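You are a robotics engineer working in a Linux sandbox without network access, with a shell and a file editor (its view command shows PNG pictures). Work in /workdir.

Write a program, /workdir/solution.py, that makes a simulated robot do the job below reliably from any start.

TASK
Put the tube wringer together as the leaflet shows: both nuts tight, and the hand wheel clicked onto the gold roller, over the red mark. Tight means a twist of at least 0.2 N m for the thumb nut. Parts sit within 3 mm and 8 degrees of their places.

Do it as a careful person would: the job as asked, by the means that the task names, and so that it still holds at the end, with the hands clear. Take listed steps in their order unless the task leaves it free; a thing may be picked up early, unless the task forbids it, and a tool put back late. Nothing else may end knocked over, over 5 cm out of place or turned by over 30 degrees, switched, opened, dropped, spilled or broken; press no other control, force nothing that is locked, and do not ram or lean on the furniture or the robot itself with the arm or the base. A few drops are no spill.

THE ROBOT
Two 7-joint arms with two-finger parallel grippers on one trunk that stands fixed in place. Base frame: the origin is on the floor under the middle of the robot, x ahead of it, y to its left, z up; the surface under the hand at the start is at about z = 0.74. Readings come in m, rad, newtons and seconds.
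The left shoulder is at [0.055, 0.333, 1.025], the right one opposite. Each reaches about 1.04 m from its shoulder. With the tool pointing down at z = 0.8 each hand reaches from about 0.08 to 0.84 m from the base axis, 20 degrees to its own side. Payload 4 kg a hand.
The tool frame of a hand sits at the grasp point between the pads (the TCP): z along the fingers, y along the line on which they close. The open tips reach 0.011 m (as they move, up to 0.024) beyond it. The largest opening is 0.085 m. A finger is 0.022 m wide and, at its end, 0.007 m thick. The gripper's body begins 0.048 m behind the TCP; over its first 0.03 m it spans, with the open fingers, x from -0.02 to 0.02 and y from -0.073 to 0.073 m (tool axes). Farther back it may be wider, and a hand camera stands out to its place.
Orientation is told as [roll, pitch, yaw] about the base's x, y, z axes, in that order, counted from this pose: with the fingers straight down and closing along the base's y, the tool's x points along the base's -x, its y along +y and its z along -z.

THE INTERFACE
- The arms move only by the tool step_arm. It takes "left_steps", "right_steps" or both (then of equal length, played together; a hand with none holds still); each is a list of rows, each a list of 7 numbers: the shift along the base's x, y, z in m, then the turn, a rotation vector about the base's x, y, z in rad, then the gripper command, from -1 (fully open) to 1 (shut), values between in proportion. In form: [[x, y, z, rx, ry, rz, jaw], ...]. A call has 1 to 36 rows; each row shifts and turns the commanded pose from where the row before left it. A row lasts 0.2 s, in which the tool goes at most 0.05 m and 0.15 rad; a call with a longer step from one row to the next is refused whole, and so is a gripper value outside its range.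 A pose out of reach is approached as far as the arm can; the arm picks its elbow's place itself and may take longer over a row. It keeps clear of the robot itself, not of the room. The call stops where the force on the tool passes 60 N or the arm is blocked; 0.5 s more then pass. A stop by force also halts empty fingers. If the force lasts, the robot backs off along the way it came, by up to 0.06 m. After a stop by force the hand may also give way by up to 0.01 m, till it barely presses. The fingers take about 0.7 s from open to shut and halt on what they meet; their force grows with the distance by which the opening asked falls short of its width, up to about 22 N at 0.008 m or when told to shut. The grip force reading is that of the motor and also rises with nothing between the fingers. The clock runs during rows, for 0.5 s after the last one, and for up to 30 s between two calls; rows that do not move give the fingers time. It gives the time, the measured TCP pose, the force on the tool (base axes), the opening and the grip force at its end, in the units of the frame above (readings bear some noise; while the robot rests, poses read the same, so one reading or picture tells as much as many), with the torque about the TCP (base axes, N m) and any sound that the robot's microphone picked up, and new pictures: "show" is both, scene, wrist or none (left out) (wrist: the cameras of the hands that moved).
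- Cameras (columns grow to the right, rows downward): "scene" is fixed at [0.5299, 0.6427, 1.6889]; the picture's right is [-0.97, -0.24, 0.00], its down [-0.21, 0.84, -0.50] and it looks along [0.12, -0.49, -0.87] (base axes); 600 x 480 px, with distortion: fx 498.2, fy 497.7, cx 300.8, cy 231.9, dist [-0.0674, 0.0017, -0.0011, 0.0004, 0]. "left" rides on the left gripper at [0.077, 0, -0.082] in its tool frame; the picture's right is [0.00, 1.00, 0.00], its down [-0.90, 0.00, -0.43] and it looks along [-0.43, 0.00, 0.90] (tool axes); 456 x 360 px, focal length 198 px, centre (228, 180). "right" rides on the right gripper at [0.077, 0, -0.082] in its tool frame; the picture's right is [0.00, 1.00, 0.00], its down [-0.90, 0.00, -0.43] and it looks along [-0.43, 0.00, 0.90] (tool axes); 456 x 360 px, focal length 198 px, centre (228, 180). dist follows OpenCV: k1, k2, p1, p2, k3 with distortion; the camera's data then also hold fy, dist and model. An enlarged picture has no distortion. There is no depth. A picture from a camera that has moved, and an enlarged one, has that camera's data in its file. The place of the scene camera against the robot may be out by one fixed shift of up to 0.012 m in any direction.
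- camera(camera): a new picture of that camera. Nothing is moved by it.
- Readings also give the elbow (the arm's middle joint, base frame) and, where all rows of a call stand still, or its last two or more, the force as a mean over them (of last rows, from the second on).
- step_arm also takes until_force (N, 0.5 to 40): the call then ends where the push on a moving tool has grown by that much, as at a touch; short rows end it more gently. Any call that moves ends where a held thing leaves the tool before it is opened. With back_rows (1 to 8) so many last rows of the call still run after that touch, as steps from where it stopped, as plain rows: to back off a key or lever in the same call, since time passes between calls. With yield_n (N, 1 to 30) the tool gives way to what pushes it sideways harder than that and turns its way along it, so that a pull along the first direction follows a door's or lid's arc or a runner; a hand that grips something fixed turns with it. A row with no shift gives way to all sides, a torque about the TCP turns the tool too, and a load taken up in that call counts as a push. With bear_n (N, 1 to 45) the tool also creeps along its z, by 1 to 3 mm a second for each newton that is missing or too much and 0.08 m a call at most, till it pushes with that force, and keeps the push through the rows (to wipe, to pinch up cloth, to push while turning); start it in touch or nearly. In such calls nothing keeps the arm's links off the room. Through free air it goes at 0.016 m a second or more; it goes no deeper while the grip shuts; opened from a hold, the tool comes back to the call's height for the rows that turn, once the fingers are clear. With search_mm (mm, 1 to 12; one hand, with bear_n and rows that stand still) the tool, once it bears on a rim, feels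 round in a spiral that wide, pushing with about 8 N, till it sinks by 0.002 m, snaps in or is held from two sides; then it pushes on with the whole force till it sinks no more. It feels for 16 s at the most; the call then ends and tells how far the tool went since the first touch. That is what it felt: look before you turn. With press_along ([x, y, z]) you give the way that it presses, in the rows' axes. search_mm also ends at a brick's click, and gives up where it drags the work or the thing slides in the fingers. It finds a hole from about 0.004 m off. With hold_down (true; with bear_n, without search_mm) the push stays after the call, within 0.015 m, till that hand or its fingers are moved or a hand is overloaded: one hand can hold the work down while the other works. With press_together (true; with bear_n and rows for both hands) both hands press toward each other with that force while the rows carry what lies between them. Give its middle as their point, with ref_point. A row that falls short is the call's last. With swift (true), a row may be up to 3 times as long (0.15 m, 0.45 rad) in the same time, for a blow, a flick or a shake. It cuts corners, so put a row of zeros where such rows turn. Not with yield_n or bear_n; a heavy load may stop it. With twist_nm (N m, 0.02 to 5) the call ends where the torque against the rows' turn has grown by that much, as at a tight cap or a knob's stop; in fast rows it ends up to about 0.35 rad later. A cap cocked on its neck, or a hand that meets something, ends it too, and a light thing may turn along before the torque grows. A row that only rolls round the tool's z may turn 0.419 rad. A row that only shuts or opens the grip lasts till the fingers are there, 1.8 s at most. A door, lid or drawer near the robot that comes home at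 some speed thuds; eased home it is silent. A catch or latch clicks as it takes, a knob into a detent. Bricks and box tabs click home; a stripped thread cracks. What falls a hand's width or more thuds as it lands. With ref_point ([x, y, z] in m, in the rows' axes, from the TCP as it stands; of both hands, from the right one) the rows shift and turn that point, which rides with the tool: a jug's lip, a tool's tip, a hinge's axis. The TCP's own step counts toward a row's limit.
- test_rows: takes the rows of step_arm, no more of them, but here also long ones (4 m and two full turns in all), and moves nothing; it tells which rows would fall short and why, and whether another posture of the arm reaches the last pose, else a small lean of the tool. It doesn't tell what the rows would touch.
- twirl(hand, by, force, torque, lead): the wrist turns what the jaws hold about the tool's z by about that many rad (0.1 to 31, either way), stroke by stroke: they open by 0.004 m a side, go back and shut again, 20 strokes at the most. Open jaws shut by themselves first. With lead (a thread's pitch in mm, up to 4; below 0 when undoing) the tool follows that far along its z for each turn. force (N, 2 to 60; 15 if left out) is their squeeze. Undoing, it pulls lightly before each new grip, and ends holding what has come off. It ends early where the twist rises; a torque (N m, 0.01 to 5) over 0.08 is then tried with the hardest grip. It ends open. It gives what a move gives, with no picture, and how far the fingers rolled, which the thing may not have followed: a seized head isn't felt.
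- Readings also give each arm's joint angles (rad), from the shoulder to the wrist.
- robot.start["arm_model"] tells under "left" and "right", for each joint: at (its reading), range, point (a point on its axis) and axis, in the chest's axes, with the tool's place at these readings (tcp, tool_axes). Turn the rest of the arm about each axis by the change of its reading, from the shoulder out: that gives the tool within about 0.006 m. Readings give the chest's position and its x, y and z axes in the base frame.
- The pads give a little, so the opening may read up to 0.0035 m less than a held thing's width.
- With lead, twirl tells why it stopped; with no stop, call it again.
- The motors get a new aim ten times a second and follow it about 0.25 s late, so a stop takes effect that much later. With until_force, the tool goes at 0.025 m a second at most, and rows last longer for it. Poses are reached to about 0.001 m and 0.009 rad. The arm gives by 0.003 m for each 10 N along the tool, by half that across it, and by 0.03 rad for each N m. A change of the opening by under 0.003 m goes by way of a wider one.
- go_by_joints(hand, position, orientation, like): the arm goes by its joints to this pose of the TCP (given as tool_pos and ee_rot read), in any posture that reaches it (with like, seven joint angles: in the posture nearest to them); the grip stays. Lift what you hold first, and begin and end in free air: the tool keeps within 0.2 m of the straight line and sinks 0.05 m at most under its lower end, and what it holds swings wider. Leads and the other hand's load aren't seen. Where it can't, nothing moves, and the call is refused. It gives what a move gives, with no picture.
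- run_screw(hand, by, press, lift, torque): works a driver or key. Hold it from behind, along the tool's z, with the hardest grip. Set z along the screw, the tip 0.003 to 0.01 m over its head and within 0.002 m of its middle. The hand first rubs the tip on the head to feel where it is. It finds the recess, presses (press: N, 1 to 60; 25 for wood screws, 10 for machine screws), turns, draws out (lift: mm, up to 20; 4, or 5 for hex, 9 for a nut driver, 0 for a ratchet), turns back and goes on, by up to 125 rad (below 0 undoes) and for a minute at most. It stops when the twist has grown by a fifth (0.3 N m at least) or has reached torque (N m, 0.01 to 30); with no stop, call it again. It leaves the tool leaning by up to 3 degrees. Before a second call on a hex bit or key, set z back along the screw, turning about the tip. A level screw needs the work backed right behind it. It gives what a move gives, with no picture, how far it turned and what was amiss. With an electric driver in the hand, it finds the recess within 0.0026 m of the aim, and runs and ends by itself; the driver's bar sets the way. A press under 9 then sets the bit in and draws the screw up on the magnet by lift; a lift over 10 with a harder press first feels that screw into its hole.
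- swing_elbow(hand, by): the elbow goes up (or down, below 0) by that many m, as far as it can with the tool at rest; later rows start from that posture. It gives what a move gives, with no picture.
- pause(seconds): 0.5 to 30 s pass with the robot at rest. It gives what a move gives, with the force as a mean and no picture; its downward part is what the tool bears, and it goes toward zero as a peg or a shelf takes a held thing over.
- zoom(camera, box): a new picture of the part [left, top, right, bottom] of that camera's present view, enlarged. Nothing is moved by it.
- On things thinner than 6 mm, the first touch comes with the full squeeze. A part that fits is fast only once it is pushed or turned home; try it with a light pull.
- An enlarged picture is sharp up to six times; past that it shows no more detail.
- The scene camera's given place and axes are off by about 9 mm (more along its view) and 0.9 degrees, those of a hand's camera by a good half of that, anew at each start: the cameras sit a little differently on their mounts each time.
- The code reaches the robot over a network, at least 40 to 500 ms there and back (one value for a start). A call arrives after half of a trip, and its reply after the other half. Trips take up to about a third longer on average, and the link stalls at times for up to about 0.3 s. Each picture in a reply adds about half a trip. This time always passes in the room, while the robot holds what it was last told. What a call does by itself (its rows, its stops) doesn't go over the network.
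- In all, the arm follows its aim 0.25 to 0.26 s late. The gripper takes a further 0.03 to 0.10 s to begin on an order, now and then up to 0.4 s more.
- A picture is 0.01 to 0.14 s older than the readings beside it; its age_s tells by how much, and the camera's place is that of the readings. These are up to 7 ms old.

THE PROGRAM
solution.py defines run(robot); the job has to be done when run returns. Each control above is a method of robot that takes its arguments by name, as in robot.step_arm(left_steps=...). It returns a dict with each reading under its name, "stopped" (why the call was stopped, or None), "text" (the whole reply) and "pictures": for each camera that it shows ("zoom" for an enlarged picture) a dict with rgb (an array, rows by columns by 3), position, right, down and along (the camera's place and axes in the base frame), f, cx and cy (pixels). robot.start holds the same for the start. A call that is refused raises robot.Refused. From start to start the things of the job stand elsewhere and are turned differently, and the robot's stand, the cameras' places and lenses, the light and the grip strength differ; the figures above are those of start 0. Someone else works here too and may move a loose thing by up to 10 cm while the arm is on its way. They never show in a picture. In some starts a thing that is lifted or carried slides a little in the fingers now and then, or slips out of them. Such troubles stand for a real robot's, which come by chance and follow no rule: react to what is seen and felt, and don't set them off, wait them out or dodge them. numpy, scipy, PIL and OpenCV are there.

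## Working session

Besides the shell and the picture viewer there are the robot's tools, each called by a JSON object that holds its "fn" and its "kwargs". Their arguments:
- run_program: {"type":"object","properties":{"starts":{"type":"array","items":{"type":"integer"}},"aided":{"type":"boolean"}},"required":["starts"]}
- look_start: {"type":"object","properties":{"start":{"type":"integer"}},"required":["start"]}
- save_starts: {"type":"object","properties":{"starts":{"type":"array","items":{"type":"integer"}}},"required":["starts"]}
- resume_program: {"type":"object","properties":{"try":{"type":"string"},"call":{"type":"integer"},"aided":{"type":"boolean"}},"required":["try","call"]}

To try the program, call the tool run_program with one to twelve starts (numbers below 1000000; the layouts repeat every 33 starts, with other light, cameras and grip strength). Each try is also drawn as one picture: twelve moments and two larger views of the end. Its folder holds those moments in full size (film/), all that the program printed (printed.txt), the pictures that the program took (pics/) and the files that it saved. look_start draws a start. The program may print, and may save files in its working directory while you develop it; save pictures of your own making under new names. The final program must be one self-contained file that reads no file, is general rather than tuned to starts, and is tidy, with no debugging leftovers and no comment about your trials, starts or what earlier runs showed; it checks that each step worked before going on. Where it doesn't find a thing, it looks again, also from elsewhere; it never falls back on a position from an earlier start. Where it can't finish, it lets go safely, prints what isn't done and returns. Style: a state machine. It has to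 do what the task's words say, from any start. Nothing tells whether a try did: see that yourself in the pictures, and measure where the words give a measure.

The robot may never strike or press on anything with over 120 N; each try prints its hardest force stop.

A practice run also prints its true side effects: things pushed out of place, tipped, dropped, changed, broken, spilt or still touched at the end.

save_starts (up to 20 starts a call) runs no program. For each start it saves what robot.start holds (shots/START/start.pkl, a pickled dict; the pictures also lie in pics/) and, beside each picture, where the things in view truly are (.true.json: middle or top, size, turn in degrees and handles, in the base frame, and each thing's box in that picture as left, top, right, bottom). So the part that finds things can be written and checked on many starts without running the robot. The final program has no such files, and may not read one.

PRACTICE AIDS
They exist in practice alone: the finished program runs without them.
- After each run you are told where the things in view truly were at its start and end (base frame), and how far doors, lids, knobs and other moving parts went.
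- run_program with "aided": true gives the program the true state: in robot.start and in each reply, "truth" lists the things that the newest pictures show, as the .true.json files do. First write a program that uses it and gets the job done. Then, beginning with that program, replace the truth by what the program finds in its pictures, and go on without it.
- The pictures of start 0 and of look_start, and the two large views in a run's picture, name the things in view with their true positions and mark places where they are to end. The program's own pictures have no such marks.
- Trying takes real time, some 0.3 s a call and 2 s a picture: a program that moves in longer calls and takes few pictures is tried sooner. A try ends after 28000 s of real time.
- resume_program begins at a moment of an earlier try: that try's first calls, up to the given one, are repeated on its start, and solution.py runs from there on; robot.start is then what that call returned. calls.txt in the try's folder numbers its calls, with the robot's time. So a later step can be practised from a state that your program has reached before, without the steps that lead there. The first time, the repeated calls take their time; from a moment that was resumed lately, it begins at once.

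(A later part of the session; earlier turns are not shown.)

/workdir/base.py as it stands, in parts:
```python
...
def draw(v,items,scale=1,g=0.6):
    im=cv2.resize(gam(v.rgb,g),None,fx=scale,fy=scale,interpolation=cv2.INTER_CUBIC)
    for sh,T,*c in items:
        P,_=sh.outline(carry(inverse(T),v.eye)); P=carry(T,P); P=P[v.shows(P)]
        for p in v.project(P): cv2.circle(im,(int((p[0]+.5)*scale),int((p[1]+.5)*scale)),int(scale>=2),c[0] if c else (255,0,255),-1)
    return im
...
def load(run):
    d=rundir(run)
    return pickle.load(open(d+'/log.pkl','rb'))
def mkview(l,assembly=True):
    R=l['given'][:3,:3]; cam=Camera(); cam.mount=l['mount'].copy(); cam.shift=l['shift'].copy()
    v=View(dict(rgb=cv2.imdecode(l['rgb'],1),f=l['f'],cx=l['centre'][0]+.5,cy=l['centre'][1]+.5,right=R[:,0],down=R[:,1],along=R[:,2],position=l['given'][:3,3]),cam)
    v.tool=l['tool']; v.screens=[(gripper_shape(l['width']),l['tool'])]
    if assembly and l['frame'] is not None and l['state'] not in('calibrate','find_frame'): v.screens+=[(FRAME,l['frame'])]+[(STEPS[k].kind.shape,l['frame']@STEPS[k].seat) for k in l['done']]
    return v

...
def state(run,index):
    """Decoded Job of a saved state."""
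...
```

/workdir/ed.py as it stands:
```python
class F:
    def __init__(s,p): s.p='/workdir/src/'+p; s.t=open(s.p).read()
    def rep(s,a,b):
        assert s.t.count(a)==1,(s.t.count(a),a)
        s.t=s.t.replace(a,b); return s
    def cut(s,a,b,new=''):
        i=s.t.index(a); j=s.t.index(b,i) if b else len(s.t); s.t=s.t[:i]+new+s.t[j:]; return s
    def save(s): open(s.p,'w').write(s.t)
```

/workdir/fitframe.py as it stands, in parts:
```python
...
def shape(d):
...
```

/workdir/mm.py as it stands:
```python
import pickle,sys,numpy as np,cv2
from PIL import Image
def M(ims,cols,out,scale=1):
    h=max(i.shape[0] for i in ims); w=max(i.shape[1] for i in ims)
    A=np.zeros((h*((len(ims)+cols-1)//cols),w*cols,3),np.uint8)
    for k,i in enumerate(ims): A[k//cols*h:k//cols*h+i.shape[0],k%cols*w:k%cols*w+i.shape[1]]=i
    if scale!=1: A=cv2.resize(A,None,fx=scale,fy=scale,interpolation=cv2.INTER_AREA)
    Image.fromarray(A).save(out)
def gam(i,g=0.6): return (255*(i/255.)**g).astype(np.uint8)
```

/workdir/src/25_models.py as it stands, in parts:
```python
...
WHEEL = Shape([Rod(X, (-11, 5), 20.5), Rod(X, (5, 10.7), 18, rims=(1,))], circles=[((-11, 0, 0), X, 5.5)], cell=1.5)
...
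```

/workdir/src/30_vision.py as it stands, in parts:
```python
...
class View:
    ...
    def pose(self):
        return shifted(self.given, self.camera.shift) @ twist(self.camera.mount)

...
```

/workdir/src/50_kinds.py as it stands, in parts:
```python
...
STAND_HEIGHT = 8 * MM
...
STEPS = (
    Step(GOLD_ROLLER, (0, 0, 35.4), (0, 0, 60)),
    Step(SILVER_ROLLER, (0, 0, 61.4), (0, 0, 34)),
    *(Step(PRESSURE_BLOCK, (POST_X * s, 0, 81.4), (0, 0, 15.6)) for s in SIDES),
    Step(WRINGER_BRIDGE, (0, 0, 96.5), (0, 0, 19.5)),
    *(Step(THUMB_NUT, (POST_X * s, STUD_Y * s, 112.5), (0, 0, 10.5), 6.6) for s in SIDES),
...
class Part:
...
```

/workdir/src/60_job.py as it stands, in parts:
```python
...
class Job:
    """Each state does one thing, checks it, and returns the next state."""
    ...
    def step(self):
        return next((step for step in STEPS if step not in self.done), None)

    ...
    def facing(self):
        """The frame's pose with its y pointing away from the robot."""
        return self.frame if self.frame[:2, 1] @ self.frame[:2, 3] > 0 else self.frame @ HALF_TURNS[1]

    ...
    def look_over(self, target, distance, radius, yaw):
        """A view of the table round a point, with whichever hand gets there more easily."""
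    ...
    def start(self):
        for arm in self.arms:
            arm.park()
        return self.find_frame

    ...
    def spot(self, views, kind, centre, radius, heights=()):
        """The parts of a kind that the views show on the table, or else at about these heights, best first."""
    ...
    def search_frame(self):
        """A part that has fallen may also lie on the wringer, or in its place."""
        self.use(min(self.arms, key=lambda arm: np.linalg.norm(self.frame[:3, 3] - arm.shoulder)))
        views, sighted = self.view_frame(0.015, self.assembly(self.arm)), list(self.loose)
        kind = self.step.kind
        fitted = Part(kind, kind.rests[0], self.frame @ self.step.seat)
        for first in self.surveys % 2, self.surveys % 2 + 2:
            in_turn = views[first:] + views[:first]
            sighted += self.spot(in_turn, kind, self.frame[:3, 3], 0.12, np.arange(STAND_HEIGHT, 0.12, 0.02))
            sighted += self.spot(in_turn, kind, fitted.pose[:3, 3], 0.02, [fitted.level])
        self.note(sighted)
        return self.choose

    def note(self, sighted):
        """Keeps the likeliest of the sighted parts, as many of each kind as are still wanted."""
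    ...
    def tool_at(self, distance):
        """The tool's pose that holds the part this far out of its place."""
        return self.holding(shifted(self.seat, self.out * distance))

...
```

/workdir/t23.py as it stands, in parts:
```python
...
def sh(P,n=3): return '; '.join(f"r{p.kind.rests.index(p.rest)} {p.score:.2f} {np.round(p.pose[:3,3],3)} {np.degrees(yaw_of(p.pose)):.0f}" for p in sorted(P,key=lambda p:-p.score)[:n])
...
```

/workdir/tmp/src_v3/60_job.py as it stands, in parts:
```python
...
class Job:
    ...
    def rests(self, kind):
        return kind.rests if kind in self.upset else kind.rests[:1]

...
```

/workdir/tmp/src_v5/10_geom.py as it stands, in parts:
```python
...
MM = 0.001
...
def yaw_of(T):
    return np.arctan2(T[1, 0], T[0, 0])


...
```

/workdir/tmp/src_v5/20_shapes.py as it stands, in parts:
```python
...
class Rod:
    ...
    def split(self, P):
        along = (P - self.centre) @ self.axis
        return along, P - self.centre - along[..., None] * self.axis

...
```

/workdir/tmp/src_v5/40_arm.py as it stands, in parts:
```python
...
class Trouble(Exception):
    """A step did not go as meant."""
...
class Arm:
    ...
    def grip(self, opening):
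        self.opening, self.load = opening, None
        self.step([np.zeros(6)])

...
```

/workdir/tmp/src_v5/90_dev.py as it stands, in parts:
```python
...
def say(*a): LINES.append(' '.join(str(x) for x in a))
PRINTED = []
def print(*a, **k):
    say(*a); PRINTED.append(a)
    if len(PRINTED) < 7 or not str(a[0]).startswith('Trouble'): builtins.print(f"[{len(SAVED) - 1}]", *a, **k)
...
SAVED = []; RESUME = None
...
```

```bash
cd /workdir && sed -n 330,640p src/60_job.py
```

```text
        return best

    def free_spots(self, part, rest):
        """Clear places on the table near the frame; for each, the part lying there at several yaws."""
        others, places = self.obstacles(self.arm), []
        for x, y in itertools.product(np.arange(-0.2, 0.21, 0.05), (-0.15, -0.11, 0, 0.1)):
            point = carry(self.facing(), (x, y, 0.01))
            gap = min(shape.distance(carry(inverse(T), point)) for shape, T in others) - part.kind.shape.reach
            ease = min(arm.stretch(pose(point + 0.06 * Z, DOWN)) for arm in self.arms)
            if gap > 0.025 and ease < -0.02:
                places.append((np.linalg.norm(point - part.pose[:3, 3]) - 3 * min(gap, 0.06), point))
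        yaws = yaw_of(self.frame) + np.arange(8 if part.fallen and rest.period else 1) * np.pi / 4
        return [[Part(part.kind, rest, rest.at(*point[:2], 0, yaw)) for yaw in yaws]
                for _, point in sorted(places, key=lambda place: place[0])]

    def onward_cost(self, spot):
        picks = self.picks(spot, min(spot.rest.grasps))
        return cheapest(picks).cost if spot.fallen else self.plan(picks).cost

    def plan_relay(self, part, limit):
        """A part that can't go straight to its place is first set down where it can be gripped better."""
        for onward in part.rest.grasps:
            picks = self.picks(part, onward)
            for spots in self.free_spots(part, part.kind.rests[onward])[:10]:
                moves = [move for move in (self.plan(picks, spot) for spot in spots) if move.arm]
                costs = [self.onward_cost(move.spot) for move in moves]
                moves = [replace(move, cost=move.cost + cost) for move, cost in zip(moves, costs) if cost < limit - 0.5]
                if moves:
                    return cheapest(moves)
        return Move()

    def choose(self):
        """Decides which part is taken for the next step of the leaflet, and how it gets to its place."""
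        kind, options = self.step.kind, []
        for self.part in [part for part in self.loose if part.kind is kind]:
            options.append((self.plan(self.picks(self.part, 0)), self.part))
        if not options:
            raise Trouble(f"no {kind.name} was seen")
        for self.move, self.part in sorted(options, key=lambda option: (not option[1].perched, option[0].cost)):
            if self.move.cost > 2.0 + self.part.fallen:
                relay = self.plan_relay(self.part, self.move.cost)
                self.move = relay if relay.arm else self.move
            if self.move.arm:
                self.use(self.move.arm)
                return self.approach
            self.mistaken.append(self.part)
        raise Trouble(f"no way to take the {kind.name} to its place")

    # ------------------------------------------------------------ picking

    def approach(self):
        """Looks at the part from one side, then from close over it, to make sure where it lies now."""
        arm, part, move = self.arm, self.part, self.move
        kind, views = part.kind, []
        self.aim = move.start @ move.tool
        arm.opening = move.opening
        over = backed(self.aim, APPROACH)
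        aside = min((self.lifted(shifted(over, 0.08 * s * over[:3, 1])) for s in SIDES),
                    key=lambda T: arm.strain(T) + 15 * self.crowding(T) + 0.5 * arm.miss(T))
        for T in aside, over:
            self.travel(T)
            views.insert(0, arm.look(around(move.start, kind.shape, 0.018), self.assembly(arm)))
        heights = part.level + np.array([0, -0.02, 0.02]) if part.perched else ()
        seen = self.spot(views, kind, move.start[:3, 3], 0.025, heights)
        if not seen or seen[0].score < LEAST_SCORE:
            self.aim = None
            self.mistaken.append(part)
            raise Trouble(f"the {kind.name} is not where it was seen")
        expected = part.rest
        part.rest, part.pose = seen[0].rest, seen[0].rest.nearest(seen[0].pose, move.start)
        tool = part.pose @ move.tool
        off = distance_between(tool, self.aim)
        blocked = clearance(tool, arm.opening, self.obstacles(arm)) < 0 or arm.stretch(tool) > 0.003
        self.looks += 1
        if part.rest is not expected or off > (0.002 if blocked and self.looks < 4 else 0.01):
            return self.choose if self.looks < 7 else self.recover
        return self.pick

    def pick(self):
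        arm, part, move = self.arm, self.part, self.move
        tool = part.pose @ move.tool
        self.mistaken.append(part)
        arm.move(backed(tool, APPROACH - 0.005), backed(tool, 0.028), stride=0.015)
        if (arm.feel(tool, 7, stride=5 * MM) or arm.is_pressing()) and arm.miss(tool) > 3 * MM:
            raise Trouble(f"the fingers met something on the way to the {part.kind.name}")
        arm.settle(tool, 0.9 * MM)
        arm.grip(0)
        if not -4.5 * MM < arm.width - move.width < 2.5 * MM:
            raise Trouble(f"the fingers missed the {part.kind.name}")
        arm.load = move.width
        self.in_hand = centred(inverse(arm.pose) @ part.pose, move.tool)
        self.mistaken.pop()
        self.loose.remove(part)
        self.aim, self.looks = None, 0
        if self.is_entered():
            move.goal = part.pose
            return self.insert
        if arm.feel(shifted(arm.pose, 0.02 * Z), 15, stride=5 * MM):
            arm.load = None
            self.mistaken.append(part)
            raise Trouble(f"the {part.kind.name} does not lift")
        return self.set_down if move.spot else self.carry_over

    def check_hold(self):
        """Measures how the part sits in the fingers, where it may have slid; tells if it is the right way round."""
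        arm, kind = self.arm, self.part.kind
        view = arm.look(around(arm.pose @ self.in_hand, kind.shape, 0.008))
        axes = self.in_hand[:3, :3].T ** 2

        def fit(start, shift, pitch, blur):
            spread = np.r_[axes @ [shift, 0.3 * MM, shift / 2], axes @ [0.01, pitch, 0.01] * (1 - kind.spin)]
            return refine([view], kind.shape, start, spread, blur)

        firm, slid = (fit(view.tool @ self.in_hand, *freedom) for freedom in (FIRM_HOLD, LOOSE_HOLD))
        sight = unit(firm[0][:3, 3] - view.eye)
        at_same_depth = shifted(slid[0], sight * ((firm[0] - slid[0])[:3, 3] @ sight))
        has_slid = slid[1] > firm[1] + 0.08 and distance_between(at_same_depth, firm[0]) > 1.5 * MM
        T, support = slid if has_slid else firm
        self.in_hand = inverse(view.tool) @ T
        return not kind.rests[0].two_ended or fit(reversed_ends(kind.shape, T), *FIRM_HOLD)[1] < support + 0.06

    def holding(self, T):
        """The tool's pose that holds the part at this pose."""
        return T @ inverse(self.in_hand)

    def set_down(self):
        arm, part, move = self.arm, self.part, self.move
        self.aim = self.holding(move.goal)
        self.convey(self.holding(shifted(move.goal, 0.015 * Z)))
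        self.check_hold()
        arm.settle(self.holding(shifted(move.goal, 0.012 * Z)), 1.2 * MM)
        arm.feel(self.holding(shifted(move.goal, -0.008 * Z)), 3)
        part.rest, part.pose = move.spot.rest, move.goal
        self.loose.append(part)
        self.let_go()
        return self.choose

    def let_go(self):
        """Opens and backs off; the robot may halt once on the way, as the pads lose the part."""
        arm = self.arm
        arm.grip(self.move.width + RELEASE_OPENING)
        clear = backed(arm.pose, APPROACH)
        arm.step(arm.rows_through([clear], 0.015))
        if arm.stopped:
            arm.move(clear, stride=0.015)
        self.aim = None

    # ------------------------------------------------------------ fitting

    @property
    def seat(self):
        """The part's place, turned as the move has planned it."""
        return self.step.kind.rests[0].nearest(self.arm.frame @ self.step.seat, self.move.goal)

    @property
    def out(self):
        """The direction in which the part would leave its place."""
        return unit(self.arm.frame[:3, :3] @ self.step.travel)

    @property
    def mouth(self):
        return np.linalg.norm(self.step.travel) * MM

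    def tool_at(self, distance):
        """The tool's pose that holds the part this far out of its place."""
        return self.holding(shifted(self.seat, self.out * distance))

    def distance_out(self):
        return (self.arm.pose @ self.in_hand - self.seat)[:3, 3] @ self.out

    def is_in(self):
        return self.distance_out() < (self.step.short + 1.8) * MM

    def is_entered(self):
        """Whether the held part is already on its way in."""
        held, distance = self.arm.pose @ self.in_hand, self.distance_out()
        meant = shifted(self.step.kind.rests[0].nearest(self.seat, held), self.out * distance)
        return distance < self.mouth - 2 * MM and distance_between(held, meant) < 5 * MM

    def carry_over(self):
        self.aim = self.tool_at(0)
        self.convey(self.tool_at(self.mouth + 0.008))
        return self.insert

    def insert(self):
        """Brings the part home by touch; where it catches, feels round for the opening."""
        arm, step = self.arm, self.step
        for attempt in range(4):
            if not self.is_entered():
                if not self.check_hold():
                    raise Trouble(f"the {step.kind.name} is the wrong way round")
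                arm.move(self.tool_at(self.mouth + 0.002), stride=0.01)
                arm.settle(self.tool_at(self.mouth + 0.002), 0.7 * MM)
            arm.clicks = 0
            arm.feel(self.tool_at((step.short - 9) * MM), 8)
            if attempt and not self.is_in():
                arm.step([np.zeros(6)] * 3, bear_n=8, search_mm=2 + attempt, press_along=(-self.out).tolist())
            if step.kind is HAND_WHEEL and self.distance_out() < 7 * MM:
                return self.click_on
            if self.is_in():
                return self.tighten if step.kind is THUMB_NUT else self.press_home
            arm.move(shifted(arm.pose, self.out * (self.mouth + 0.008 - self.distance_out())), stride=0.01)
        raise Trouble(f"the {step.kind.name} does not go in")

    def tighten(self):
        """Runs the nut down till the wrist has twice felt the torque, centring the fingers on it as it sinks."""
        arm, felt = self.arm, 0
        arm.load = None
        for call in range(1, 15):
            torque = float(np.interp(call, (6, 10), NUT_TORQUES))
            arm.call("twirl", hand=arm.side, by=9, force=15, torque=torque, lead=THREAD_PITCH)
            felt = felt + 1 if "torque asked for" in arm.text else 0
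            if felt == 2:
                return self.press_home
            if arm.width < self.move.width - 5 * MM:
                raise Trouble("the thumb nut left the fingers")
            rim = self.seat[:3, 3] + Z * (2.5 + max(self.step.short - 1.45 * THREAD_PITCH * call, 0)) * MM
            bite = (6 - 20 * np.linalg.norm(yaw_and_lean(arm.pose)[1])) * MM
            arm.opening = self.move.width + 0.012
            arm.feel(pose(rim - arm.pose[:3, 2] * (tip_depth(self.move.width) - bite), arm.pose[:3, :3]), 5)
        raise Trouble("the thumb nut does not come tight")

    def click_on(self):
        """Pushes the wheel till it is heard to click, or else holds against a light pull."""
        arm = self.arm
        arm.feel(shifted(arm.pose, -0.018 * self.out), 5 if arm.clicks else 20)
        if arm.clicks or arm.feel(shifted(arm.pose, self.out * (self.mouth + 0.008)), 4, stride=MM) and self.is_in():
            return self.press_home
        raise Trouble("the hand wheel does not click on")

    def press_home(self):
        """Lets the part go and presses on it with the shut fingers, which also tells how deep it sits."""
        arm, step = self.arm, self.step
        touch = first_touch(arm.pose, self.out, step.kind.shape, self.seat)
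        self.let_go()
        arm.grip(0)
        arm.move(shifted(touch, self.out * 0.016), stride=0.015)
        arm.feel(shifted(touch, -self.out * 0.009), 4)
        proud = (arm.pose - touch)[:3, 3] @ self.out + TOUCH_GIVE
        arm.move(shifted(arm.pose, self.out * 0.01), backed(shifted(arm.pose, self.out * 0.01), 0.03), stride=0.015)
        if abs(proud) > 2.5 * MM:
            raise Trouble(f"the {step.kind.name} sits {proud / MM:.1f} mm off its place")
        self.done.append(step)
        self.states, self.failed = 0, []
        return self.choose

    # ------------------------------------------------------------ when something goes wrong, and at the end

    def recover(self):
        """Frees the hand, putting down what it holds, and then looks where everything lies."""
        arm = self.arm
        if all(other.frame is None for other in self.arms):
            self.frame = None
            return self.start
        if self.aim is not None:
            self.failed.append((arm, self.aim))
            self.aim = None
        if arm.load is not None:
            return self.put_back
        self.upset.append(self.step.kind)
        arm.grip(max(arm.opening, arm.width + RELEASE_OPENING))
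        with contextlib.suppress(Trouble):
            arm.move(backed(arm.pose, 0.03), stride=0.01)
        arm.park()
        return self.survey

    def put_back(self):
        arm, part, pick = self.arm, self.part, replace(self.move, cost=0)
        arm.feel(shifted(arm.pose, self.out * 0.005), 15)
        spots = [spot for rest in {part.kind.rests[0], part.rest} for spots in self.free_spots(part, rest)[:6]
                 for spot in spots]
        move = cheapest(self.plan([replace(pick, cost=spot.fallen)], spot) for spot in spots)
        if not move.arm:
            raise Trouble(f"no room to put the {part.kind.name} down")
        self.move = move
        return self.set_down

    def finish(self):
        """Leaves the hands empty and clear, and tells how the job stands."""
        for arm in self.arms:
            try:
                if arm.load is not None:
                    arm.feel(shifted(arm.pose, -Z * (arm.pose[2, 3] - TABLE)), 3)
                    self.let_go()
                arm.park()
            except Trouble as trouble:
                print(f"Trouble: {trouble}")
        left = [step.kind.name for step in STEPS if step not in self.done]
        print(f"Not fitted: {', '.join(left)}." if left else "The tube wringer is assembled.")


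def centred(in_hand, tool):
    """The part's pose in the tool's axes once the pads have squared it and pushed it to their middle."""
    meant = inverse(tool)
    pitch = turn_vector(in_hand[:3, :3] @ meant[:3, :3].T)[1]
    return pose((in_hand[0, 3], meant[1, 3], in_hand[2, 3]), turn(Y * pitch) @ meant[:3, :3])


def run(robot):
    Job(robot).run()
```

```bash
cd /workdir && cat src/90_dev.py src/96_retest.py src/97_drop.py; cat base.py t23.py seg.sh; ls runs | tail -15
```

```text
# ================================================================ DEV
import pickle, time, re, builtins
np.set_printoptions(precision=2, suppress=True, linewidth=220)
LOG = []; JOB = []; LINES = []
def say(*a): LINES.append(' '.join(str(x) for x in a))
PRINTED = []
def print(*a, **k):
    say(*a); PRINTED.append(a)
    if len(PRINTED) < 7 or not str(a[0]).startswith('Trouble'): builtins.print(f"[{len(SAVED) - 1}]", *a, **k)
def _short(T): return f"({T[0,3]:.4f},{T[1,3]:.4f},{T[2,3]:.4f},{np.degrees(yaw_of(T) if abs(T[2,0]) < 0.7 else np.arctan2(T[1,2], T[0,2])):.1f})"
def _part(p): return f"{p.kind.name}/{p.kind.rests.index(p.rest)} {p.score:.2f} {_short(p.pose)}"
_read = Arm.read
def read(self, reply):
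    _read(self, reply); self.time = reply['time']
    extra = ' | '.join(x for x in reply['text'].split('\n') if not x.startswith(('left_', 'right_', 'chest', 'time')) and ('allow a turn' not in x or 'short' in x or 'reach' in x))
    extra = re.sub(r'the force on the tool changed by as much.*?tool got', 'TOUCH', extra)
    if extra: say('     >', f"{reply['time']:.0f}s", 'F', self.force, 'T', reply[self.side + '_wrist_torque'], 'w', self.width, _short(self.pose), extra[:420])
Arm.read = read
_look = Arm.look
def look(self, points=None, screens=()):
    v = _look(self, points, screens); j = JOB[0]; truth = self.robot.last.get('truth')
    LOG.append(dict(state=j.now, rgb=v.rgb, given=v.given, f=v.f, centre=v.centre, side=self.side, tool=v.tool, width=self.width, reading=self.pose, truth=truth,
                    mount=self.camera.mount.copy(), shift=self.camera.shift.copy(), frame=j.frame, done=[STEPS.index(s) for s in j.done], fits=[]))
    v.index = len(LOG) - 1
    if truth and j.now not in ('calibrate', 'find_frame') and j.part:
        t = [(t['centre'], t['yaw']) for t in truth if j.step.kind.name in t['name']]
        if t and t != getattr(j, 'last_truth', None): say(f'    view#{v.index} true', t)
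        j.last_truth = t
    return v
Arm.look = look
_refine = refine
SHAPES = dict(FRAME=FRAME, GOLD=GOLD, SILVER=SILVER, BLOCK=BLOCK, BRIDGE=BRIDGE, NUT=NUT, WHEEL=WHEEL)
def refine(views, shape, T, spread, blur=2 * MM, calibrate=False):
    T2, s = _refine(views, shape, T, spread, blur, calibrate)
    name = next((k for k, v in SHAPES.items() if v is shape), 'other')
    for v in views:
        if hasattr(v, 'index'): LOG[v.index]['fits'].append((name, T, T2, s)); LOG[v.index]['mount'] = v.camera.mount.copy(); LOG[v.index]['shift'] = v.camera.shift.copy()
    if JOB[0].now not in ('survey', 'approach', 'find_frame', 'search_frame'):
        d = inverse(T) @ T2
        say(f"    fit#{getattr(views[0], 'index', '')} {name} s={s:.2f} {_short(T2)} d={d[:3,3]*1000} {np.degrees(turn_vector(d[:3,:3]))}", views[0].camera.mount * 1000 if calibrate else '')
    return T2, s
_spot = spot_parts
def spot_parts(views, *a, **k):
    r = _spot(views, *a, **k)
    if JOB[0].now != 'survey': say(f'    spot#{views[0].index}', '; '.join(_part(p).split('/')[1] for p in sorted(r, key=lambda p: -p.score)[:4]))
    return r
_feel = Arm.feel
def feel(self, goal, force, stride=2 * MM, **o):
    j = JOB[0]
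    def where():
        if self.load is None or j.move.spot is not None: return (self.pose - goal)[:3, 3] * 1000
        return self.frame[:3, :3].T @ (self.pose @ j.in_hand - j.seat)[:3, 3] * 1000
    a = where(); r = _feel(self, goal, force, stride, **o)
    say('    feel', a, '->', where(), 'F', self.force)
    return r
Arm.feel = feel
_move = Arm.move
def move(self, *goals, **k):
    try:
        return _move(self, *goals, **k)
    except Trouble as t:
        if 'short' in str(t) or 'stopped' in str(t): say('    MOVE FAILED', self.side, [(_short(g), f'{self.stretch(g):.3f}', f'{self.winding(g):.2f}') for g in goals], 'q', self.joints, '|', self.text.replace('\n', ' | '))
        raise
Arm.move = move
def _wrap(name):
    f = getattr(Job, name)
    def g(self, *a, **k):
        old = getattr(self, 'now', ''); self.now = name; t = time.process_time()
        if not old: SAVED.append((self.robot.n, name, _enc(self, set())))
        number = len(SAVED) - 1
        try:
            return f(self, *a, **k)
        finally:
            info = ''
            if name in ('survey', 'search_frame'): info = '; '.join(_part(p) for p in self.loose)
            if name == 'choose' and self.step and self.move.arm: m = self.move; info = f"{_part(self.part)} {m.arm.side} cost {m.cost:.2f} lean {np.degrees(np.linalg.norm(yaw_and_lean(m.start @ m.tool)[1])):.0f}/{np.degrees(np.linalg.norm(yaw_and_lean(m.goal @ m.tool)[1])):.0f} spot {m.spot and _part(m.spot)}"
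            if name in ('pick', 'carry_over'): a_ = self.arm or self.arms[1]; info = f"w {a_.width} q {a_.joints}"
            say(f"[{number}] {name} t={max(a.time for a in self.arms):.0f} cpu={time.process_time()-t:.1f} {info}"); self.now = old
    setattr(Job, name, g)
for _n in 'start find_frame calibrate survey choose approach pick set_down carry_over insert tighten click_on press_home put_back search_frame recover finish'.split():
    if hasattr(Job, _n): _wrap(_n)
import io, base64, zlib, traceback
class Proxy:
    def __init__(self, robot): self._r, self.start, self.Refused, self.n = robot, robot.start, robot.Refused, 0
    def __getattr__(self, name):
        f = getattr(self._r, name)
        def g(**k):
            r = f(**k); self.n += 1; self.last = r
            return r
        return g
def _objects():
    return [*KINDS, *STEPS, *SHAPES.values(), *(r for k in KINDS for r in k.rests)]
CLASSES = dict(Job=Job, Arm=Arm, Camera=Camera, Part=Part, Move=Move)
def _enc(o, memo):
    for k, x in enumerate(_objects()):
        if o is x: return ('@obj', k)
    if isinstance(o, Proxy): return ('@robot',)
    if type(o).__name__ in CLASSES:
        if id(o) in memo: return ('@ref', id(o))
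        memo.add(id(o)); return ('@new', id(o), type(o).__name__, {k: _enc(v, memo) for k, v in o.__dict__.items()})
    if isinstance(o, list): return [_enc(x, memo) for x in o]
    if isinstance(o, tuple): return ('@tuple', [_enc(x, memo) for x in o])
    if isinstance(o, np.ndarray): return ('@arr', o.tolist())
    if isinstance(o, np.generic): return o.item()
    if isinstance(o, (int, float, str, bool, type(None))): return o
    return None
def _dec(o, robot, memo):
    if isinstance(o, list): return [_dec(x, robot, memo) for x in o]
    if not isinstance(o, tuple): return o
    if o[0] == '@obj': return _objects()[o[1]]
    if o[0] == '@robot': return robot
    if o[0] == '@ref': return memo[o[1]]
    if o[0] == '@arr': return np.array(o[1])
    if o[0] == '@tuple': return tuple(_dec(x, robot, memo) for x in o[1])
    x = memo[o[1]] = object.__new__(CLASSES[o[2]])
    for k, v in o[3].items(): setattr(x, k, _dec(v, robot, memo))
    return x
SAVED = []; RESUME = None
def run(robot):
    robot = Proxy(robot)
    if RESUME is None:
        j = Job(robot)
    else:
        n, name, state = pickle.loads(zlib.decompress(base64.b64decode(RESUME)))
        j = _dec(state, robot, {}); robot.n = n; j.start = getattr(j, name)
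        for k, v in DEFAULTS.items(): j.__dict__.setdefault(k, v)
    JOB.append(j); j.now = ''
    try:
        j.run()
    except Exception:
        print(traceback.format_exc())
    finally:
        for l in LOG: l['rgb'] = cv2.imencode('.png', l['rgb'])[1]
        pickle.dump(LOG, open('log.pkl', 'wb')); pickle.dump(SAVED, open('states.pkl', 'wb')); open('dev.txt', 'w').write('\n'.join(LINES) + '\n')
DEFAULTS = {}

# dev: after the job, tries each nut again with 0.2 N m
HOLDS = []
_ph = Job.press_home
def press_home(self):
    if self.step.kind is THUMB_NUT: HOLDS.append((self.arm, self.arm.pose))
    return _ph(self)
Job.press_home = press_home
_fin = Job.finish
def finish(self):
    for arm, T in HOLDS if not self.step else ():
        self.use(arm); arm.opening = 0.04; self.travel(shifted(T, 0.03 * Z)); arm.feel(T, 5)
        arm.call("twirl", hand=arm.side, by=1.5, force=15, torque=0.21, lead=1.0)
        print('retest', re.sub(r'\s+', ' ', ' '.join(x for x in arm.text.split('\n') if not x.startswith(('left_', 'right_', 'chest', 'time'))))[:170])
        arm.grip(0.04); arm.move(shifted(arm.pose, 0.04 * Z))
    _fin(self)
Job.finish = finish

# dev: drops once per step, at a random row of the carry; skips the tightening; goes on after a lost part
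RNG = None; DROPPED = set(); DROP_STEPS = range(8); MOST_STATES = 36; CHANCE = 0.6
_move2 = Arm.move
def move(self, *goals, stride=0.04):
    global RNG
    j = JOB[0]
    if RNG is None: RNG = np.random.default_rng(int(abs(self.robot.start['left_ft_force'][0] * 1000 + j.arms[0].pose[0, 3] * 1e5 + self.time * 100)))
    k = STEPS.index(j.step) if j.step else -1
    if j.now == 'carry_over' and self.load is not None and k not in DROPPED and k in DROP_STEPS:
        DROPPED.add(k)
        if RNG.random() < (0.9 if j.step.kind in (THUMB_NUT, PRESSURE_BLOCK) else 0.4):
            rows = self.rows_through(goals, stride); at = RNG.integers(0, min(len(rows), 8 if RNG.random() < 0.65 else 99))
            where = self.pose[:3, 3] + np.sum(np.array(rows)[:at + 1, :3], axis=0)
            n = len(rows); rows = list(rows) + [np.zeros(6)] * 5
            opened = 1 - 2 * (self.load + 0.012) / 0.085
            out = [[*map(float, row), opened if at <= i else 1.0] for i, row in enumerate(rows)][:at + 3]
            say(f'  DROP {j.step.kind.name} at row {at} of {n}, in frame', carry(inverse(j.frame), where) * 1000)
            self.opening, self.load = self.load + 0.012, None
            if len(out) > 36: self.call('step_arm', **{f'{self.side}_steps': out[:len(out) - 30]}); out = out[-30:]
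            self.call('step_arm', **{f'{self.side}_steps': out})
            raise Trouble('DROP')
    return _move2(self, *goals, stride=stride)
Arm.move = move
def tighten(self):
    self.let_go(); self.done.append(self.step); self.states, self.failed = 0, []
    return self.choose
Job.tighten = tighten; _wrap('tighten')
def run_on(self):
    state = self.start
    while self.step:
        self.states += 1
        if self.states > MOST_STATES and self.arm.load is None:
            print('LOST', self.step.kind.name)
            if self.step.kind.on_stand: break
            self.done.append(self.step); self.states = 0; state = self.choose
        if self.states > 3 * MOST_STATES: break
        try:
            state = state()
        except Trouble as trouble:
            (say if str(trouble) == 'DROP' else print)(f"Trouble: {trouble}")
            state = self.recover
    self.finish()
Job.run = run_on
import glob,pickle,time,json,sys
for f in sorted(glob.glob('/workdir/src/[1-8]*.py')): exec(compile(open(f).read(),f,'exec'))
from mm import *
np.set_printoptions(precision=4,suppress=True,linewidth=200)
def draw(v,items,scale=1,g=0.6):
    im=cv2.resize(gam(v.rgb,g),None,fx=scale,fy=scale,interpolation=cv2.INTER_CUBIC)
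    for sh,T,*c in items:
        P,_=sh.outline(carry(inverse(T),v.eye)); P=carry(T,P); P=P[v.shows(P)]
        for p in v.project(P): cv2.circle(im,(int((p[0]+.5)*scale),int((p[1]+.5)*scale)),int(scale>=2),c[0] if c else (255,0,255),-1)
    return im
def truth(s):
    T={}
    for c in ('scene','left','right'):
        for t in json.load(open(f'/workdir/shots/{s}/pics/000_{c}.true.json'))['things']: T[(t['name'],tuple(t['centre']))]=t
    return list(T.values())
SHAPES = dict(FRAME=FRAME, GOLD=GOLD, SILVER=SILVER, BLOCK=BLOCK, BRIDGE=BRIDGE, NUT=NUT, WHEEL=WHEEL)
def rundir(run):
    r,_,s=str(run).partition(':')
    return glob.glob(f'/workdir/runs/{int(r):03d}_start'+(s or '*'))[0]
def load(run):
    d=rundir(run)
    return pickle.load(open(d+'/log.pkl','rb'))
def mkview(l,assembly=True):
    R=l['given'][:3,:3]; cam=Camera(); cam.mount=l['mount'].copy(); cam.shift=l['shift'].copy()
    v=View(dict(rgb=cv2.imdecode(l['rgb'],1),f=l['f'],cx=l['centre'][0]+.5,cy=l['centre'][1]+.5,right=R[:,0],down=R[:,1],along=R[:,2],position=l['given'][:3,3]),cam)
    v.tool=l['tool']; v.screens=[(gripper_shape(l['width']),l['tool'])]
    if assembly and l['frame'] is not None and l['state'] not in('calibrate','find_frame'): v.screens+=[(FRAME,l['frame'])]+[(STEPS[k].kind.shape,l['frame']@STEPS[k].seat) for k in l['done']]
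    return v

def true_parts(s):
    T=truth(s); out=[]
    yaw = np.radians(next(t['yaw'] for t in T if t['name'] == 'silver roller') - 97.6)
    for t in T:
        k = next((k for k in KINDS if k.name in t['name']), None)
        if k is None: continue
        P = flat_pose(*t['centre'], yaw if k.on_stand else np.radians(t['yaw']))
        if k is GOLD_ROLLER: P = P @ pose((-0.011, 0, 0))
        if k is WRINGER_BRIDGE: P[2, 3] = TABLE
        out.append(Part(k,k.rests[0],P,1))
    return out

class _R:
    pass
def state(run,index):
    """Decoded Job of a saved state."""
    S=pickle.load(open(rundir(run)+'/states.pkl','rb'))
    n,name,o=S[index]
    objs=[*KINDS,*STEPS,*SHAPES.values(),*(r for k in KINDS for r in k.rests)]; CL=dict(Job=Job,Arm=Arm,Camera=Camera,Part=Part,Move=Move); memo={}
    def dec(o):
        if isinstance(o,list): return [dec(x) for x in o]
        if not isinstance(o,tuple): return o
        if o[0]=='@obj': return objs[o[1]]
        if o[0]=='@robot': return None
        if o[0]=='@ref': return memo[o[1]]
        if o[0]=='@arr': return np.array(o[1])
        if o[0]=='@tuple': return tuple(dec(x) for x in o[1])
        x=memo[o[1]]=object.__new__(CL[o[2]])
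        for k,v in o[3].items(): setattr(x,k,dec(v))
        return x
    j=dec(o); j._n,j._name=n,name
    return j
from base import *
def tgt(v,z=TABLE):
    mid=np.array(v.size)/2; ray=v.pose[:3,:3]@np.r_[(mid-v.centre)/v.f,1]; return v.eye+ray*(z-v.eye[2])/ray[2]
def sh(P,n=3): return '; '.join(f"r{p.kind.rests.index(p.rest)} {p.score:.2f} {np.round(p.pose[:3,3],3)} {np.degrees(yaw_of(p.pose)):.0f}" for p in sorted(P,key=lambda p:-p.score)[:n])
if __name__=='__main__':
    L=load('23:113')
    for i in 38,53:
        v=mkview(L[i]); K=HAND_WHEEL; rest=K.rests[0]
        count = int(np.ceil(np.radians(rest.period) * K.shape.reach / (3.5 * K.shape.cell)))
        S=search(v,K.shape,K.tint,[rest.at(0,0,0.008,np.pi*k/count) for k in range(count)],tgt(v),0.2)
        print(i,[(round(m,2),np.round(T[:2,3],3).tolist(),round(np.degrees(yaw_of(T)))) for m,T in S[:2]])
        T,s=fit_part([v],K,rest,S[0][1],False); print(s,is_plausible(v,K.shape,T))
        ring = circle(np.r_[T[:2, 3], TABLE], Z, K.shape.reach + 5 * MM, 2 * MM)[0]; print(colours_at(v,ring).T[::12])
        print(sh(spot_parts([v],K,K.rests,tgt(v),0.2,[(0.008,0)],False),5))
    L=load('23:138'); K=SILVER_ROLLER
    def mk(a): return lambda r,g,b: greyness(r,g,b)+glare(g)*a
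    for vs in [(29,28),(41,40)]+[(i,) for i,l in enumerate(L[:40]) if l['state']=='survey']:
        V=[mkview(L[i]) for i in vs]; c=np.array([0.536,-0.184,0.761])
        if not V[0].shows(c[None])[0]: continue
        out=[]
        for a in 0,1:
            K.tint=mk(a); P=spot_parts(V,K,K.rests,c if len(vs)>1 else tgt(V[0]),0.025 if len(vs)>1 else 0.2,[(0.008,)],False)
            out.append('%.2f (%.2f)'%(max([p.score for p in P if np.linalg.norm(p.pose[:3,3]-c)<0.006] or [0]),max([p.score for p in P if np.linalg.norm(p.pose[:3,3]-c)>0.006] or [0])))
        print(vs,out)
#!/bin/bash
# seg.sh RUN START FROM TO : dev log between two states
f=$(ls -d /workdir/runs/$(printf %03d $1)_start$2)/dev.txt
awk -v a=$3 -v b=$4 'BEGIN{on=(a==0)} {if(on)print} /^\[[0-9]+\] [a-z_]+ t=/{n=substr($1,2)+0; if(n>=a-1)on=1; if(n>=b)exit}' $f | cut -c1-${5:-230}
018_start85
019_start69
020_start43
020_start69
020_start82
023_start106
023_start109
023_start111
023_start113
023_start117
023_start135
023_start138
023_start143
023_start145
023_start75
```

```bash
cd /workdir && grep -n "^\[" runs/023_start111/dev.txt | sed -n '44,75p' | cut -c1-200; python3 - <<'E'
from base import *
L=load('23:111')
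print([(i,l['state']) for i,l in enumerate(L) if i>44][:60])
E
```

```text
126:[41] approach t=674 cpu=0.4 
128:[42] pick t=679 cpu=0.0 w 0.0003 q [ 0.35  1.28 -0.06  0.52  0.06  1.29 -0.02]
130:[43] recover t=688 cpu=0.0 
132:[44] survey t=759 cpu=63.3 thumb nut/0 1.06 (0.8085,0.1020,0.7470,0.0); hand wheel/0 0.74 (0.6211,-0.2721,0.7688,-78.5)
135:[45] search_frame t=796 cpu=119.2 thumb nut/0 1.06 (0.8085,0.1020,0.7470,0.0); hand wheel/0 0.74 (0.6211,-0.2721,0.7688,-78.5)
136:[46] choose t=836 cpu=7.1 thumb nut/0 1.06 (0.8085,0.1020,0.7470,0.0) left cost 2.19 lean 20/20 spot thumb nut/0 1.00 (0.7158,0.1252,0.7470,-90.0)
138:[47] approach t=844 cpu=10.7 
141:[48] pick t=864 cpu=0.0 w 0.0256 q [ 0.08  1.22 -0.49  0.75  0.36  0.93  0.33]
147:[49] set_down t=874 cpu=0.3 
148:[50] choose t=874 cpu=2.6 thumb nut/0 1.06 (0.7158,0.1252,0.7470,80.0) left cost 0.89 lean 3/3 spot None
151:[51] approach t=886 cpu=11.4 
154:[52] pick t=906 cpu=0.0 w 0.0262 q [ 0.35  1.17  0.01  0.7   0.08  1.28 -1.58]
155:[53] carry_over t=912 cpu=0.1 w 0.0262 q [ 0.55  1.12 -0.28  0.51  0.26  1.48  0.01]
161:[54] insert t=918 cpu=0.3 
173:[55] tighten t=1134 cpu=0.2 
176:[56] press_home t=1144 cpu=0.1 
177:[57] choose t=1151 cpu=0.9 hand wheel/0 0.74 (0.6211,-0.2721,0.7688,-78.5) right cost 1.06 lean 16/16 spot None
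180:[58] approach t=1158 cpu=4.7 
183:[59] pick t=1171 cpu=0.0 w 0.0414 q [-0.11  0.89 -0.12  1.32 -0.22  1.   -1.21]
184:[60] carry_over t=1174 cpu=0.1 w 0.0414 q [ 0.16  0.9  -0.08  1.37 -0.29  0.83 -1.58]
191:[61] insert t=1180 cpu=0.4 
194:[62] click_on t=1182 cpu=0.0 
197:[63] press_home t=1185 cpu=0.1 
199:[64] recover t=1196 cpu=0.0 
201:[65] survey t=1244 cpu=30.7 hand wheel/0 0.61 (0.6131,-0.1043,0.7688,89.1)
204:[66] search_frame t=1262 cpu=125.9 hand wheel/0 0.61 (0.6131,-0.1043,0.7688,89.1)
205:[67] choose t=1262 cpu=16.6 
207:[68] recover t=1300 cpu=0.0 
208:[69] survey t=1343 cpu=29.4 hand wheel/2 0.67 (0.6158,-0.1038,0.7587,0.0)
211:[70] search_frame t=1364 cpu=102.2 hand wheel/2 0.67 (0.6158,-0.1038,0.7587,0.0)
212:[71] choose t=1364 cpu=13.3 hand wheel/2 0.67 (0.6158,-0.1038,0.7587,0.0) right cost 3.09 lean 50/41 spot hand wheel/0 1.00 (0.7158,-0.1748,0.7608,90.0)
214:[72] approach t=1406 cpu=11.8 
[(45, 'search_frame'), (46, 'approach'), (47, 'approach'), (48, 'set_down'), (49, 'approach'), (50, 'approach'), (51, 'insert'), (52, 'approach'), (53, 'approach'), (54, 'insert'), (55, 'survey'), (56, 'survey'), (57, 'survey'), (58, 'survey'), (59, 'survey'), (60, 'survey'), (61, 'search_frame'), (62, 'search_frame'), (63, 'search_frame'), (64, 'search_frame'), (65, 'survey'), (66, 'survey'), (67, 'survey'), (68, 'survey'), (69, 'survey'), (70, 'survey'), (71, 'search_frame'), (72, 'search_frame'), (73, 'search_frame'), (74, 'search_frame'), (75, 'approach'), (76, 'approach'), (77, 'approach'), (78, 'approach'), (79, 'survey'), (80, 'survey'), (81, 'survey'), (82, 'survey'), (83, 'survey'), (84, 'survey'), (85, 'search_frame'), (86, 'search_frame'), (87, 'search_frame'), (88, 'search_frame'), (89, 'survey'), (90, 'survey'), (91, 'survey'), (92, 'survey'), (93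, 'survey'), (94, 'survey'), (95, 'search_frame'), (96, 'search_frame'), (97, 'search_frame'), (98, 'search_frame'), (99, 'survey'), (100, 'survey'), (101, 'survey'), (102, 'survey'), (103, 'survey'), (104, 'survey')]
```

```bash
cd /workdir && export OMP_NUM_THREADS=1 OPENBLAS_NUM_THREADS=1 && cat > t25.py <<'E'
from t23 import *
import sys
L=load('23:111')
for si,vi in [(66,61),(70,71)] if sys.argv[1]=='a' else [(66,85),(70,95)]:
    j=state('23:111',si)
    views=[mkview(L[i]) for i in range(vi,vi+4)]
    j.arm=[a for a in j.arms if a.side==L[vi]['side']][0]
    kind=j.step.kind
    fitted = Part(kind, kind.rests[0], j.frame @ j.step.seat)
    print('seat',fitted.pose[:3,3],np.degrees(yaw_of(fitted.pose)),fitted.level)
    for first in range(4):
        t=time.time()
        it=views[first:]+views[:first]
        print(vi,first,sh(j.spot(it,kind,fitted.pose[:3,3],0.02,[fitted.level])),round(time.time()-t,1))
E
(python3 t25.py a > tmp/a.txt 2>&1 &) ; python3 t25.py b; sleep 8; cat tmp/a.txt
```

```text
seat [ 0.6158 -0.1039  0.7754] -89.99581436816156 0.014599999999865092
85 0 r0 0.50 [ 0.626 -0.108  0.77 ] -89 17.4
85 1  0.1
85 2  0.1
85 3  21.9
seat [ 0.6158 -0.1039  0.7754] -89.99581436816156 0.014599999999865092
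95 0 r0 0.49 [ 0.626 -0.108  0.768] 90 18.0
95 1  0.0
95 2  0.1
95 3 r0 0.42 [ 0.631 -0.11   0.772] -96; r0 0.41 [ 0.63  -0.108  0.777] -95 17.0
seat [ 0.6158 -0.1039  0.7754] -89.99581436816156 0.014599999999865092
61 0 r0 0.47 [ 0.633 -0.11   0.763] 91 15.2
61 1  0.1
61 2  0.1
61 3  14.7
seat [ 0.6158 -0.1039  0.7754] -89.99581436816156 0.014599999999865092
71 0  17.0
71 1  0.0
71 2  0.1
71 3  12.1
```

```bash
cd /workdir && export OMP_NUM_THREADS=1 && cat > t26.py <<'E'
from t23 import *
L=load('23:111'); j=state('23:111',66)
T=j.frame@STEPS[-1].seat
ims=[]
for i in (61,62,63,64,85,86,87,88):
    v=mkview(L[i]); ims.append(draw(v,[(WHEEL,T,(0,255,255))],1))
im=np.vstack([np.hstack(ims[:4]),np.hstack(ims[4:])])
cv2.imwrite('tmp/a.png',im[...,::-1]); print(im.shape)
E
python3 t26.py
```

```text
(720, 1824, 3)
```

View /workdir/tmp/a.png

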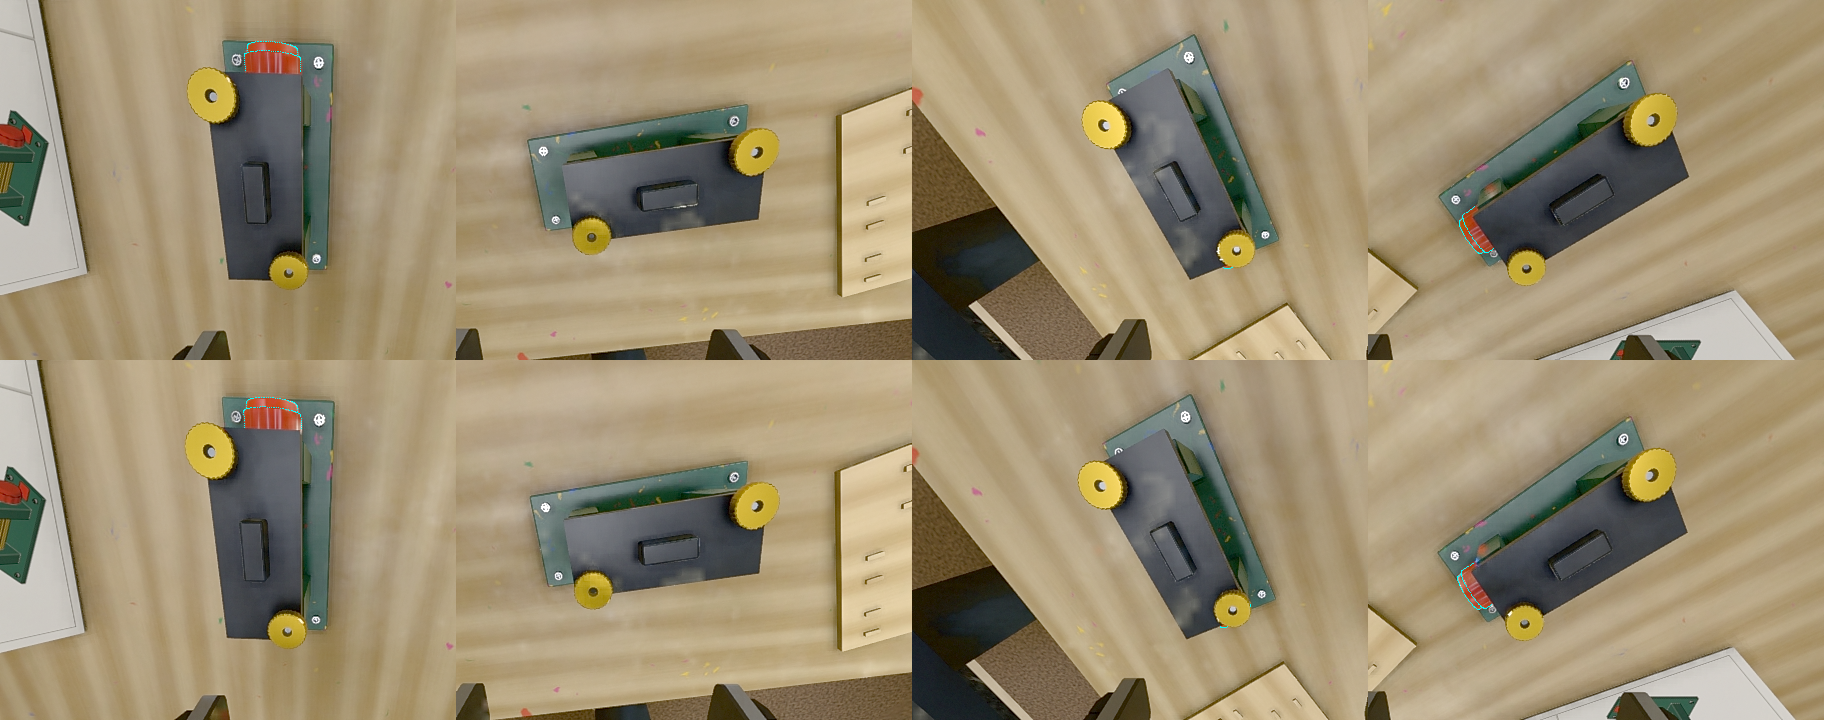

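```bash
cd /workdir && cp -r src tmp/src_v6 && cat src/98_fast.py && python3 - <<'E'
from ed import F
F('60_job.py').rep('''        kind = self.step.kind
        fitted = Part(kind, kind.rests[0], self.frame @ self.step.seat)
        for first in self.surveys % 2, self.surveys % 2 + 2:
            in_turn = views[first:] + views[:first]
            sighted += self.spot(in_turn, kind, self.frame[:3, 3], 0.12, np.arange(STAND_HEIGHT, 0.12, 0.02))
            sighted += self.spot(in_turn, kind, fitted.pose[:3, 3], 0.02, [fitted.level])
        self.note(sighted)
''','''        kind, heights = self.step.kind, np.arange(STAND_HEIGHT, 0.12, 0.02)
        for first in self.surveys % 2, self.surveys % 2 + 2:
            sighted += self.spot(views[first:] + views[:first], kind, self.frame[:3, 3], 0.12, heights)
        fitted = Part(kind, kind.rests[0], self.frame @ self.step.seat)
        above = self.look_over(fitted.pose[:3, 3], 0.22, kind.shape.reach + 0.02, yaw_of(self.facing()) - np.pi / 2)
        if above:
            sighted += self.spot([above, *views], kind, fitted.pose[:3, 3], 0.02, [fitted.level])
        self.note(sighted)
''').save()
E
cat > src/99_inject.py <<'E'

# dev: trouble after letting go in place, or fingers opened half way in
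HIT = set()
def _mode(j): return int(abs(j.robot.start['left_ft_force'][0]) * 10 + abs(j.robot.start['right_ft_force'][1]) * 10 + 0.5) % 2
_let_go = Job.let_go
def let_go(self):
    _let_go(self); k = STEPS.index(self.step)
    if self.now == 'press_home' and k not in HIT and k in (1, 3, 4, 6, 7) and _mode(self) == 0:
        HIT.add(k); raise Trouble(f'INJECT in place {k}')
Job.let_go = let_go
_feel3 = Arm.feel
def feel(self, goal, force, stride=2 * MM, **o):
    j = JOB[0]; k = STEPS.index(j.step) if j.step else -1
    if j.now == 'insert' and k not in HIT and k in (0, 2, 4, 5, 7) and _mode(j) == 1:
        HIT.add(k); _feel3(self, j.tool_at(j.mouth * (0.45 if k == 7 else 0.7)), 6); self.grip(self.width + 0.012)
        raise Trouble(f'INJECT half way {k}')
    return _feel3(self, goal, force, stride, **o)
Arm.feel = feel
def print(*a, **k):
    say(*a); PRINTED.append(a)
    if len(PRINTED) < 16 or not str(a[0]).startswith('Trouble'): builtins.print(f"[{len(SAVED) - 1}]", *a, **k)
E
python3 - <<'E'
import pickle,glob
for d in sorted(glob.glob('/workdir/shots/*/start.pkl'),key=lambda p:int(p.split('/')[-2])):
    s=int(d.split('/')[-2])
    if 33<=s<53:
        st=pickle.load(open(d,'rb')); print(s,int(abs(st['left_ft_force'][0])*10+abs(st['right_ft_force'][1])*10+.5)%2,end='; ')
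E
./build.sh src/99_inject.py
```

```text
# dev: own fast strokes in place of the twirl
def tighten(self):
    arm = self.arm; arm.load = None
    for k in range(12):
        room = 2.9 - arm.hand_sign * arm.joints[6]
        n = int(room / 0.41)
        if n > 0: arm.step([np.r_[-Z * 0.00008, arm.pose[:3, 2] * 0.41]] * n, twist_nm=0.15)
        if arm.stopped and k > 4: break
        arm.grip(0.036)
        n = int((2.9 + arm.hand_sign * arm.joints[6]) / 0.41)
        rim = self.seat[:3, 3] + Z * (2.5 + max(6.6 - 0.85 * k, 0)) * MM
        goal = rim - arm.pose[:3, 2] * (tip_depth(0.025) - 0.005)
        arm.step([np.r_[(goal - arm.pose[:3, 3]) / n, -arm.pose[:3, 2] * 0.41]] * n)
        arm.grip(0)
    return self.press_home
Job.tighten = tighten; _wrap('tighten')
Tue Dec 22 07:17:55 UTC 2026
```

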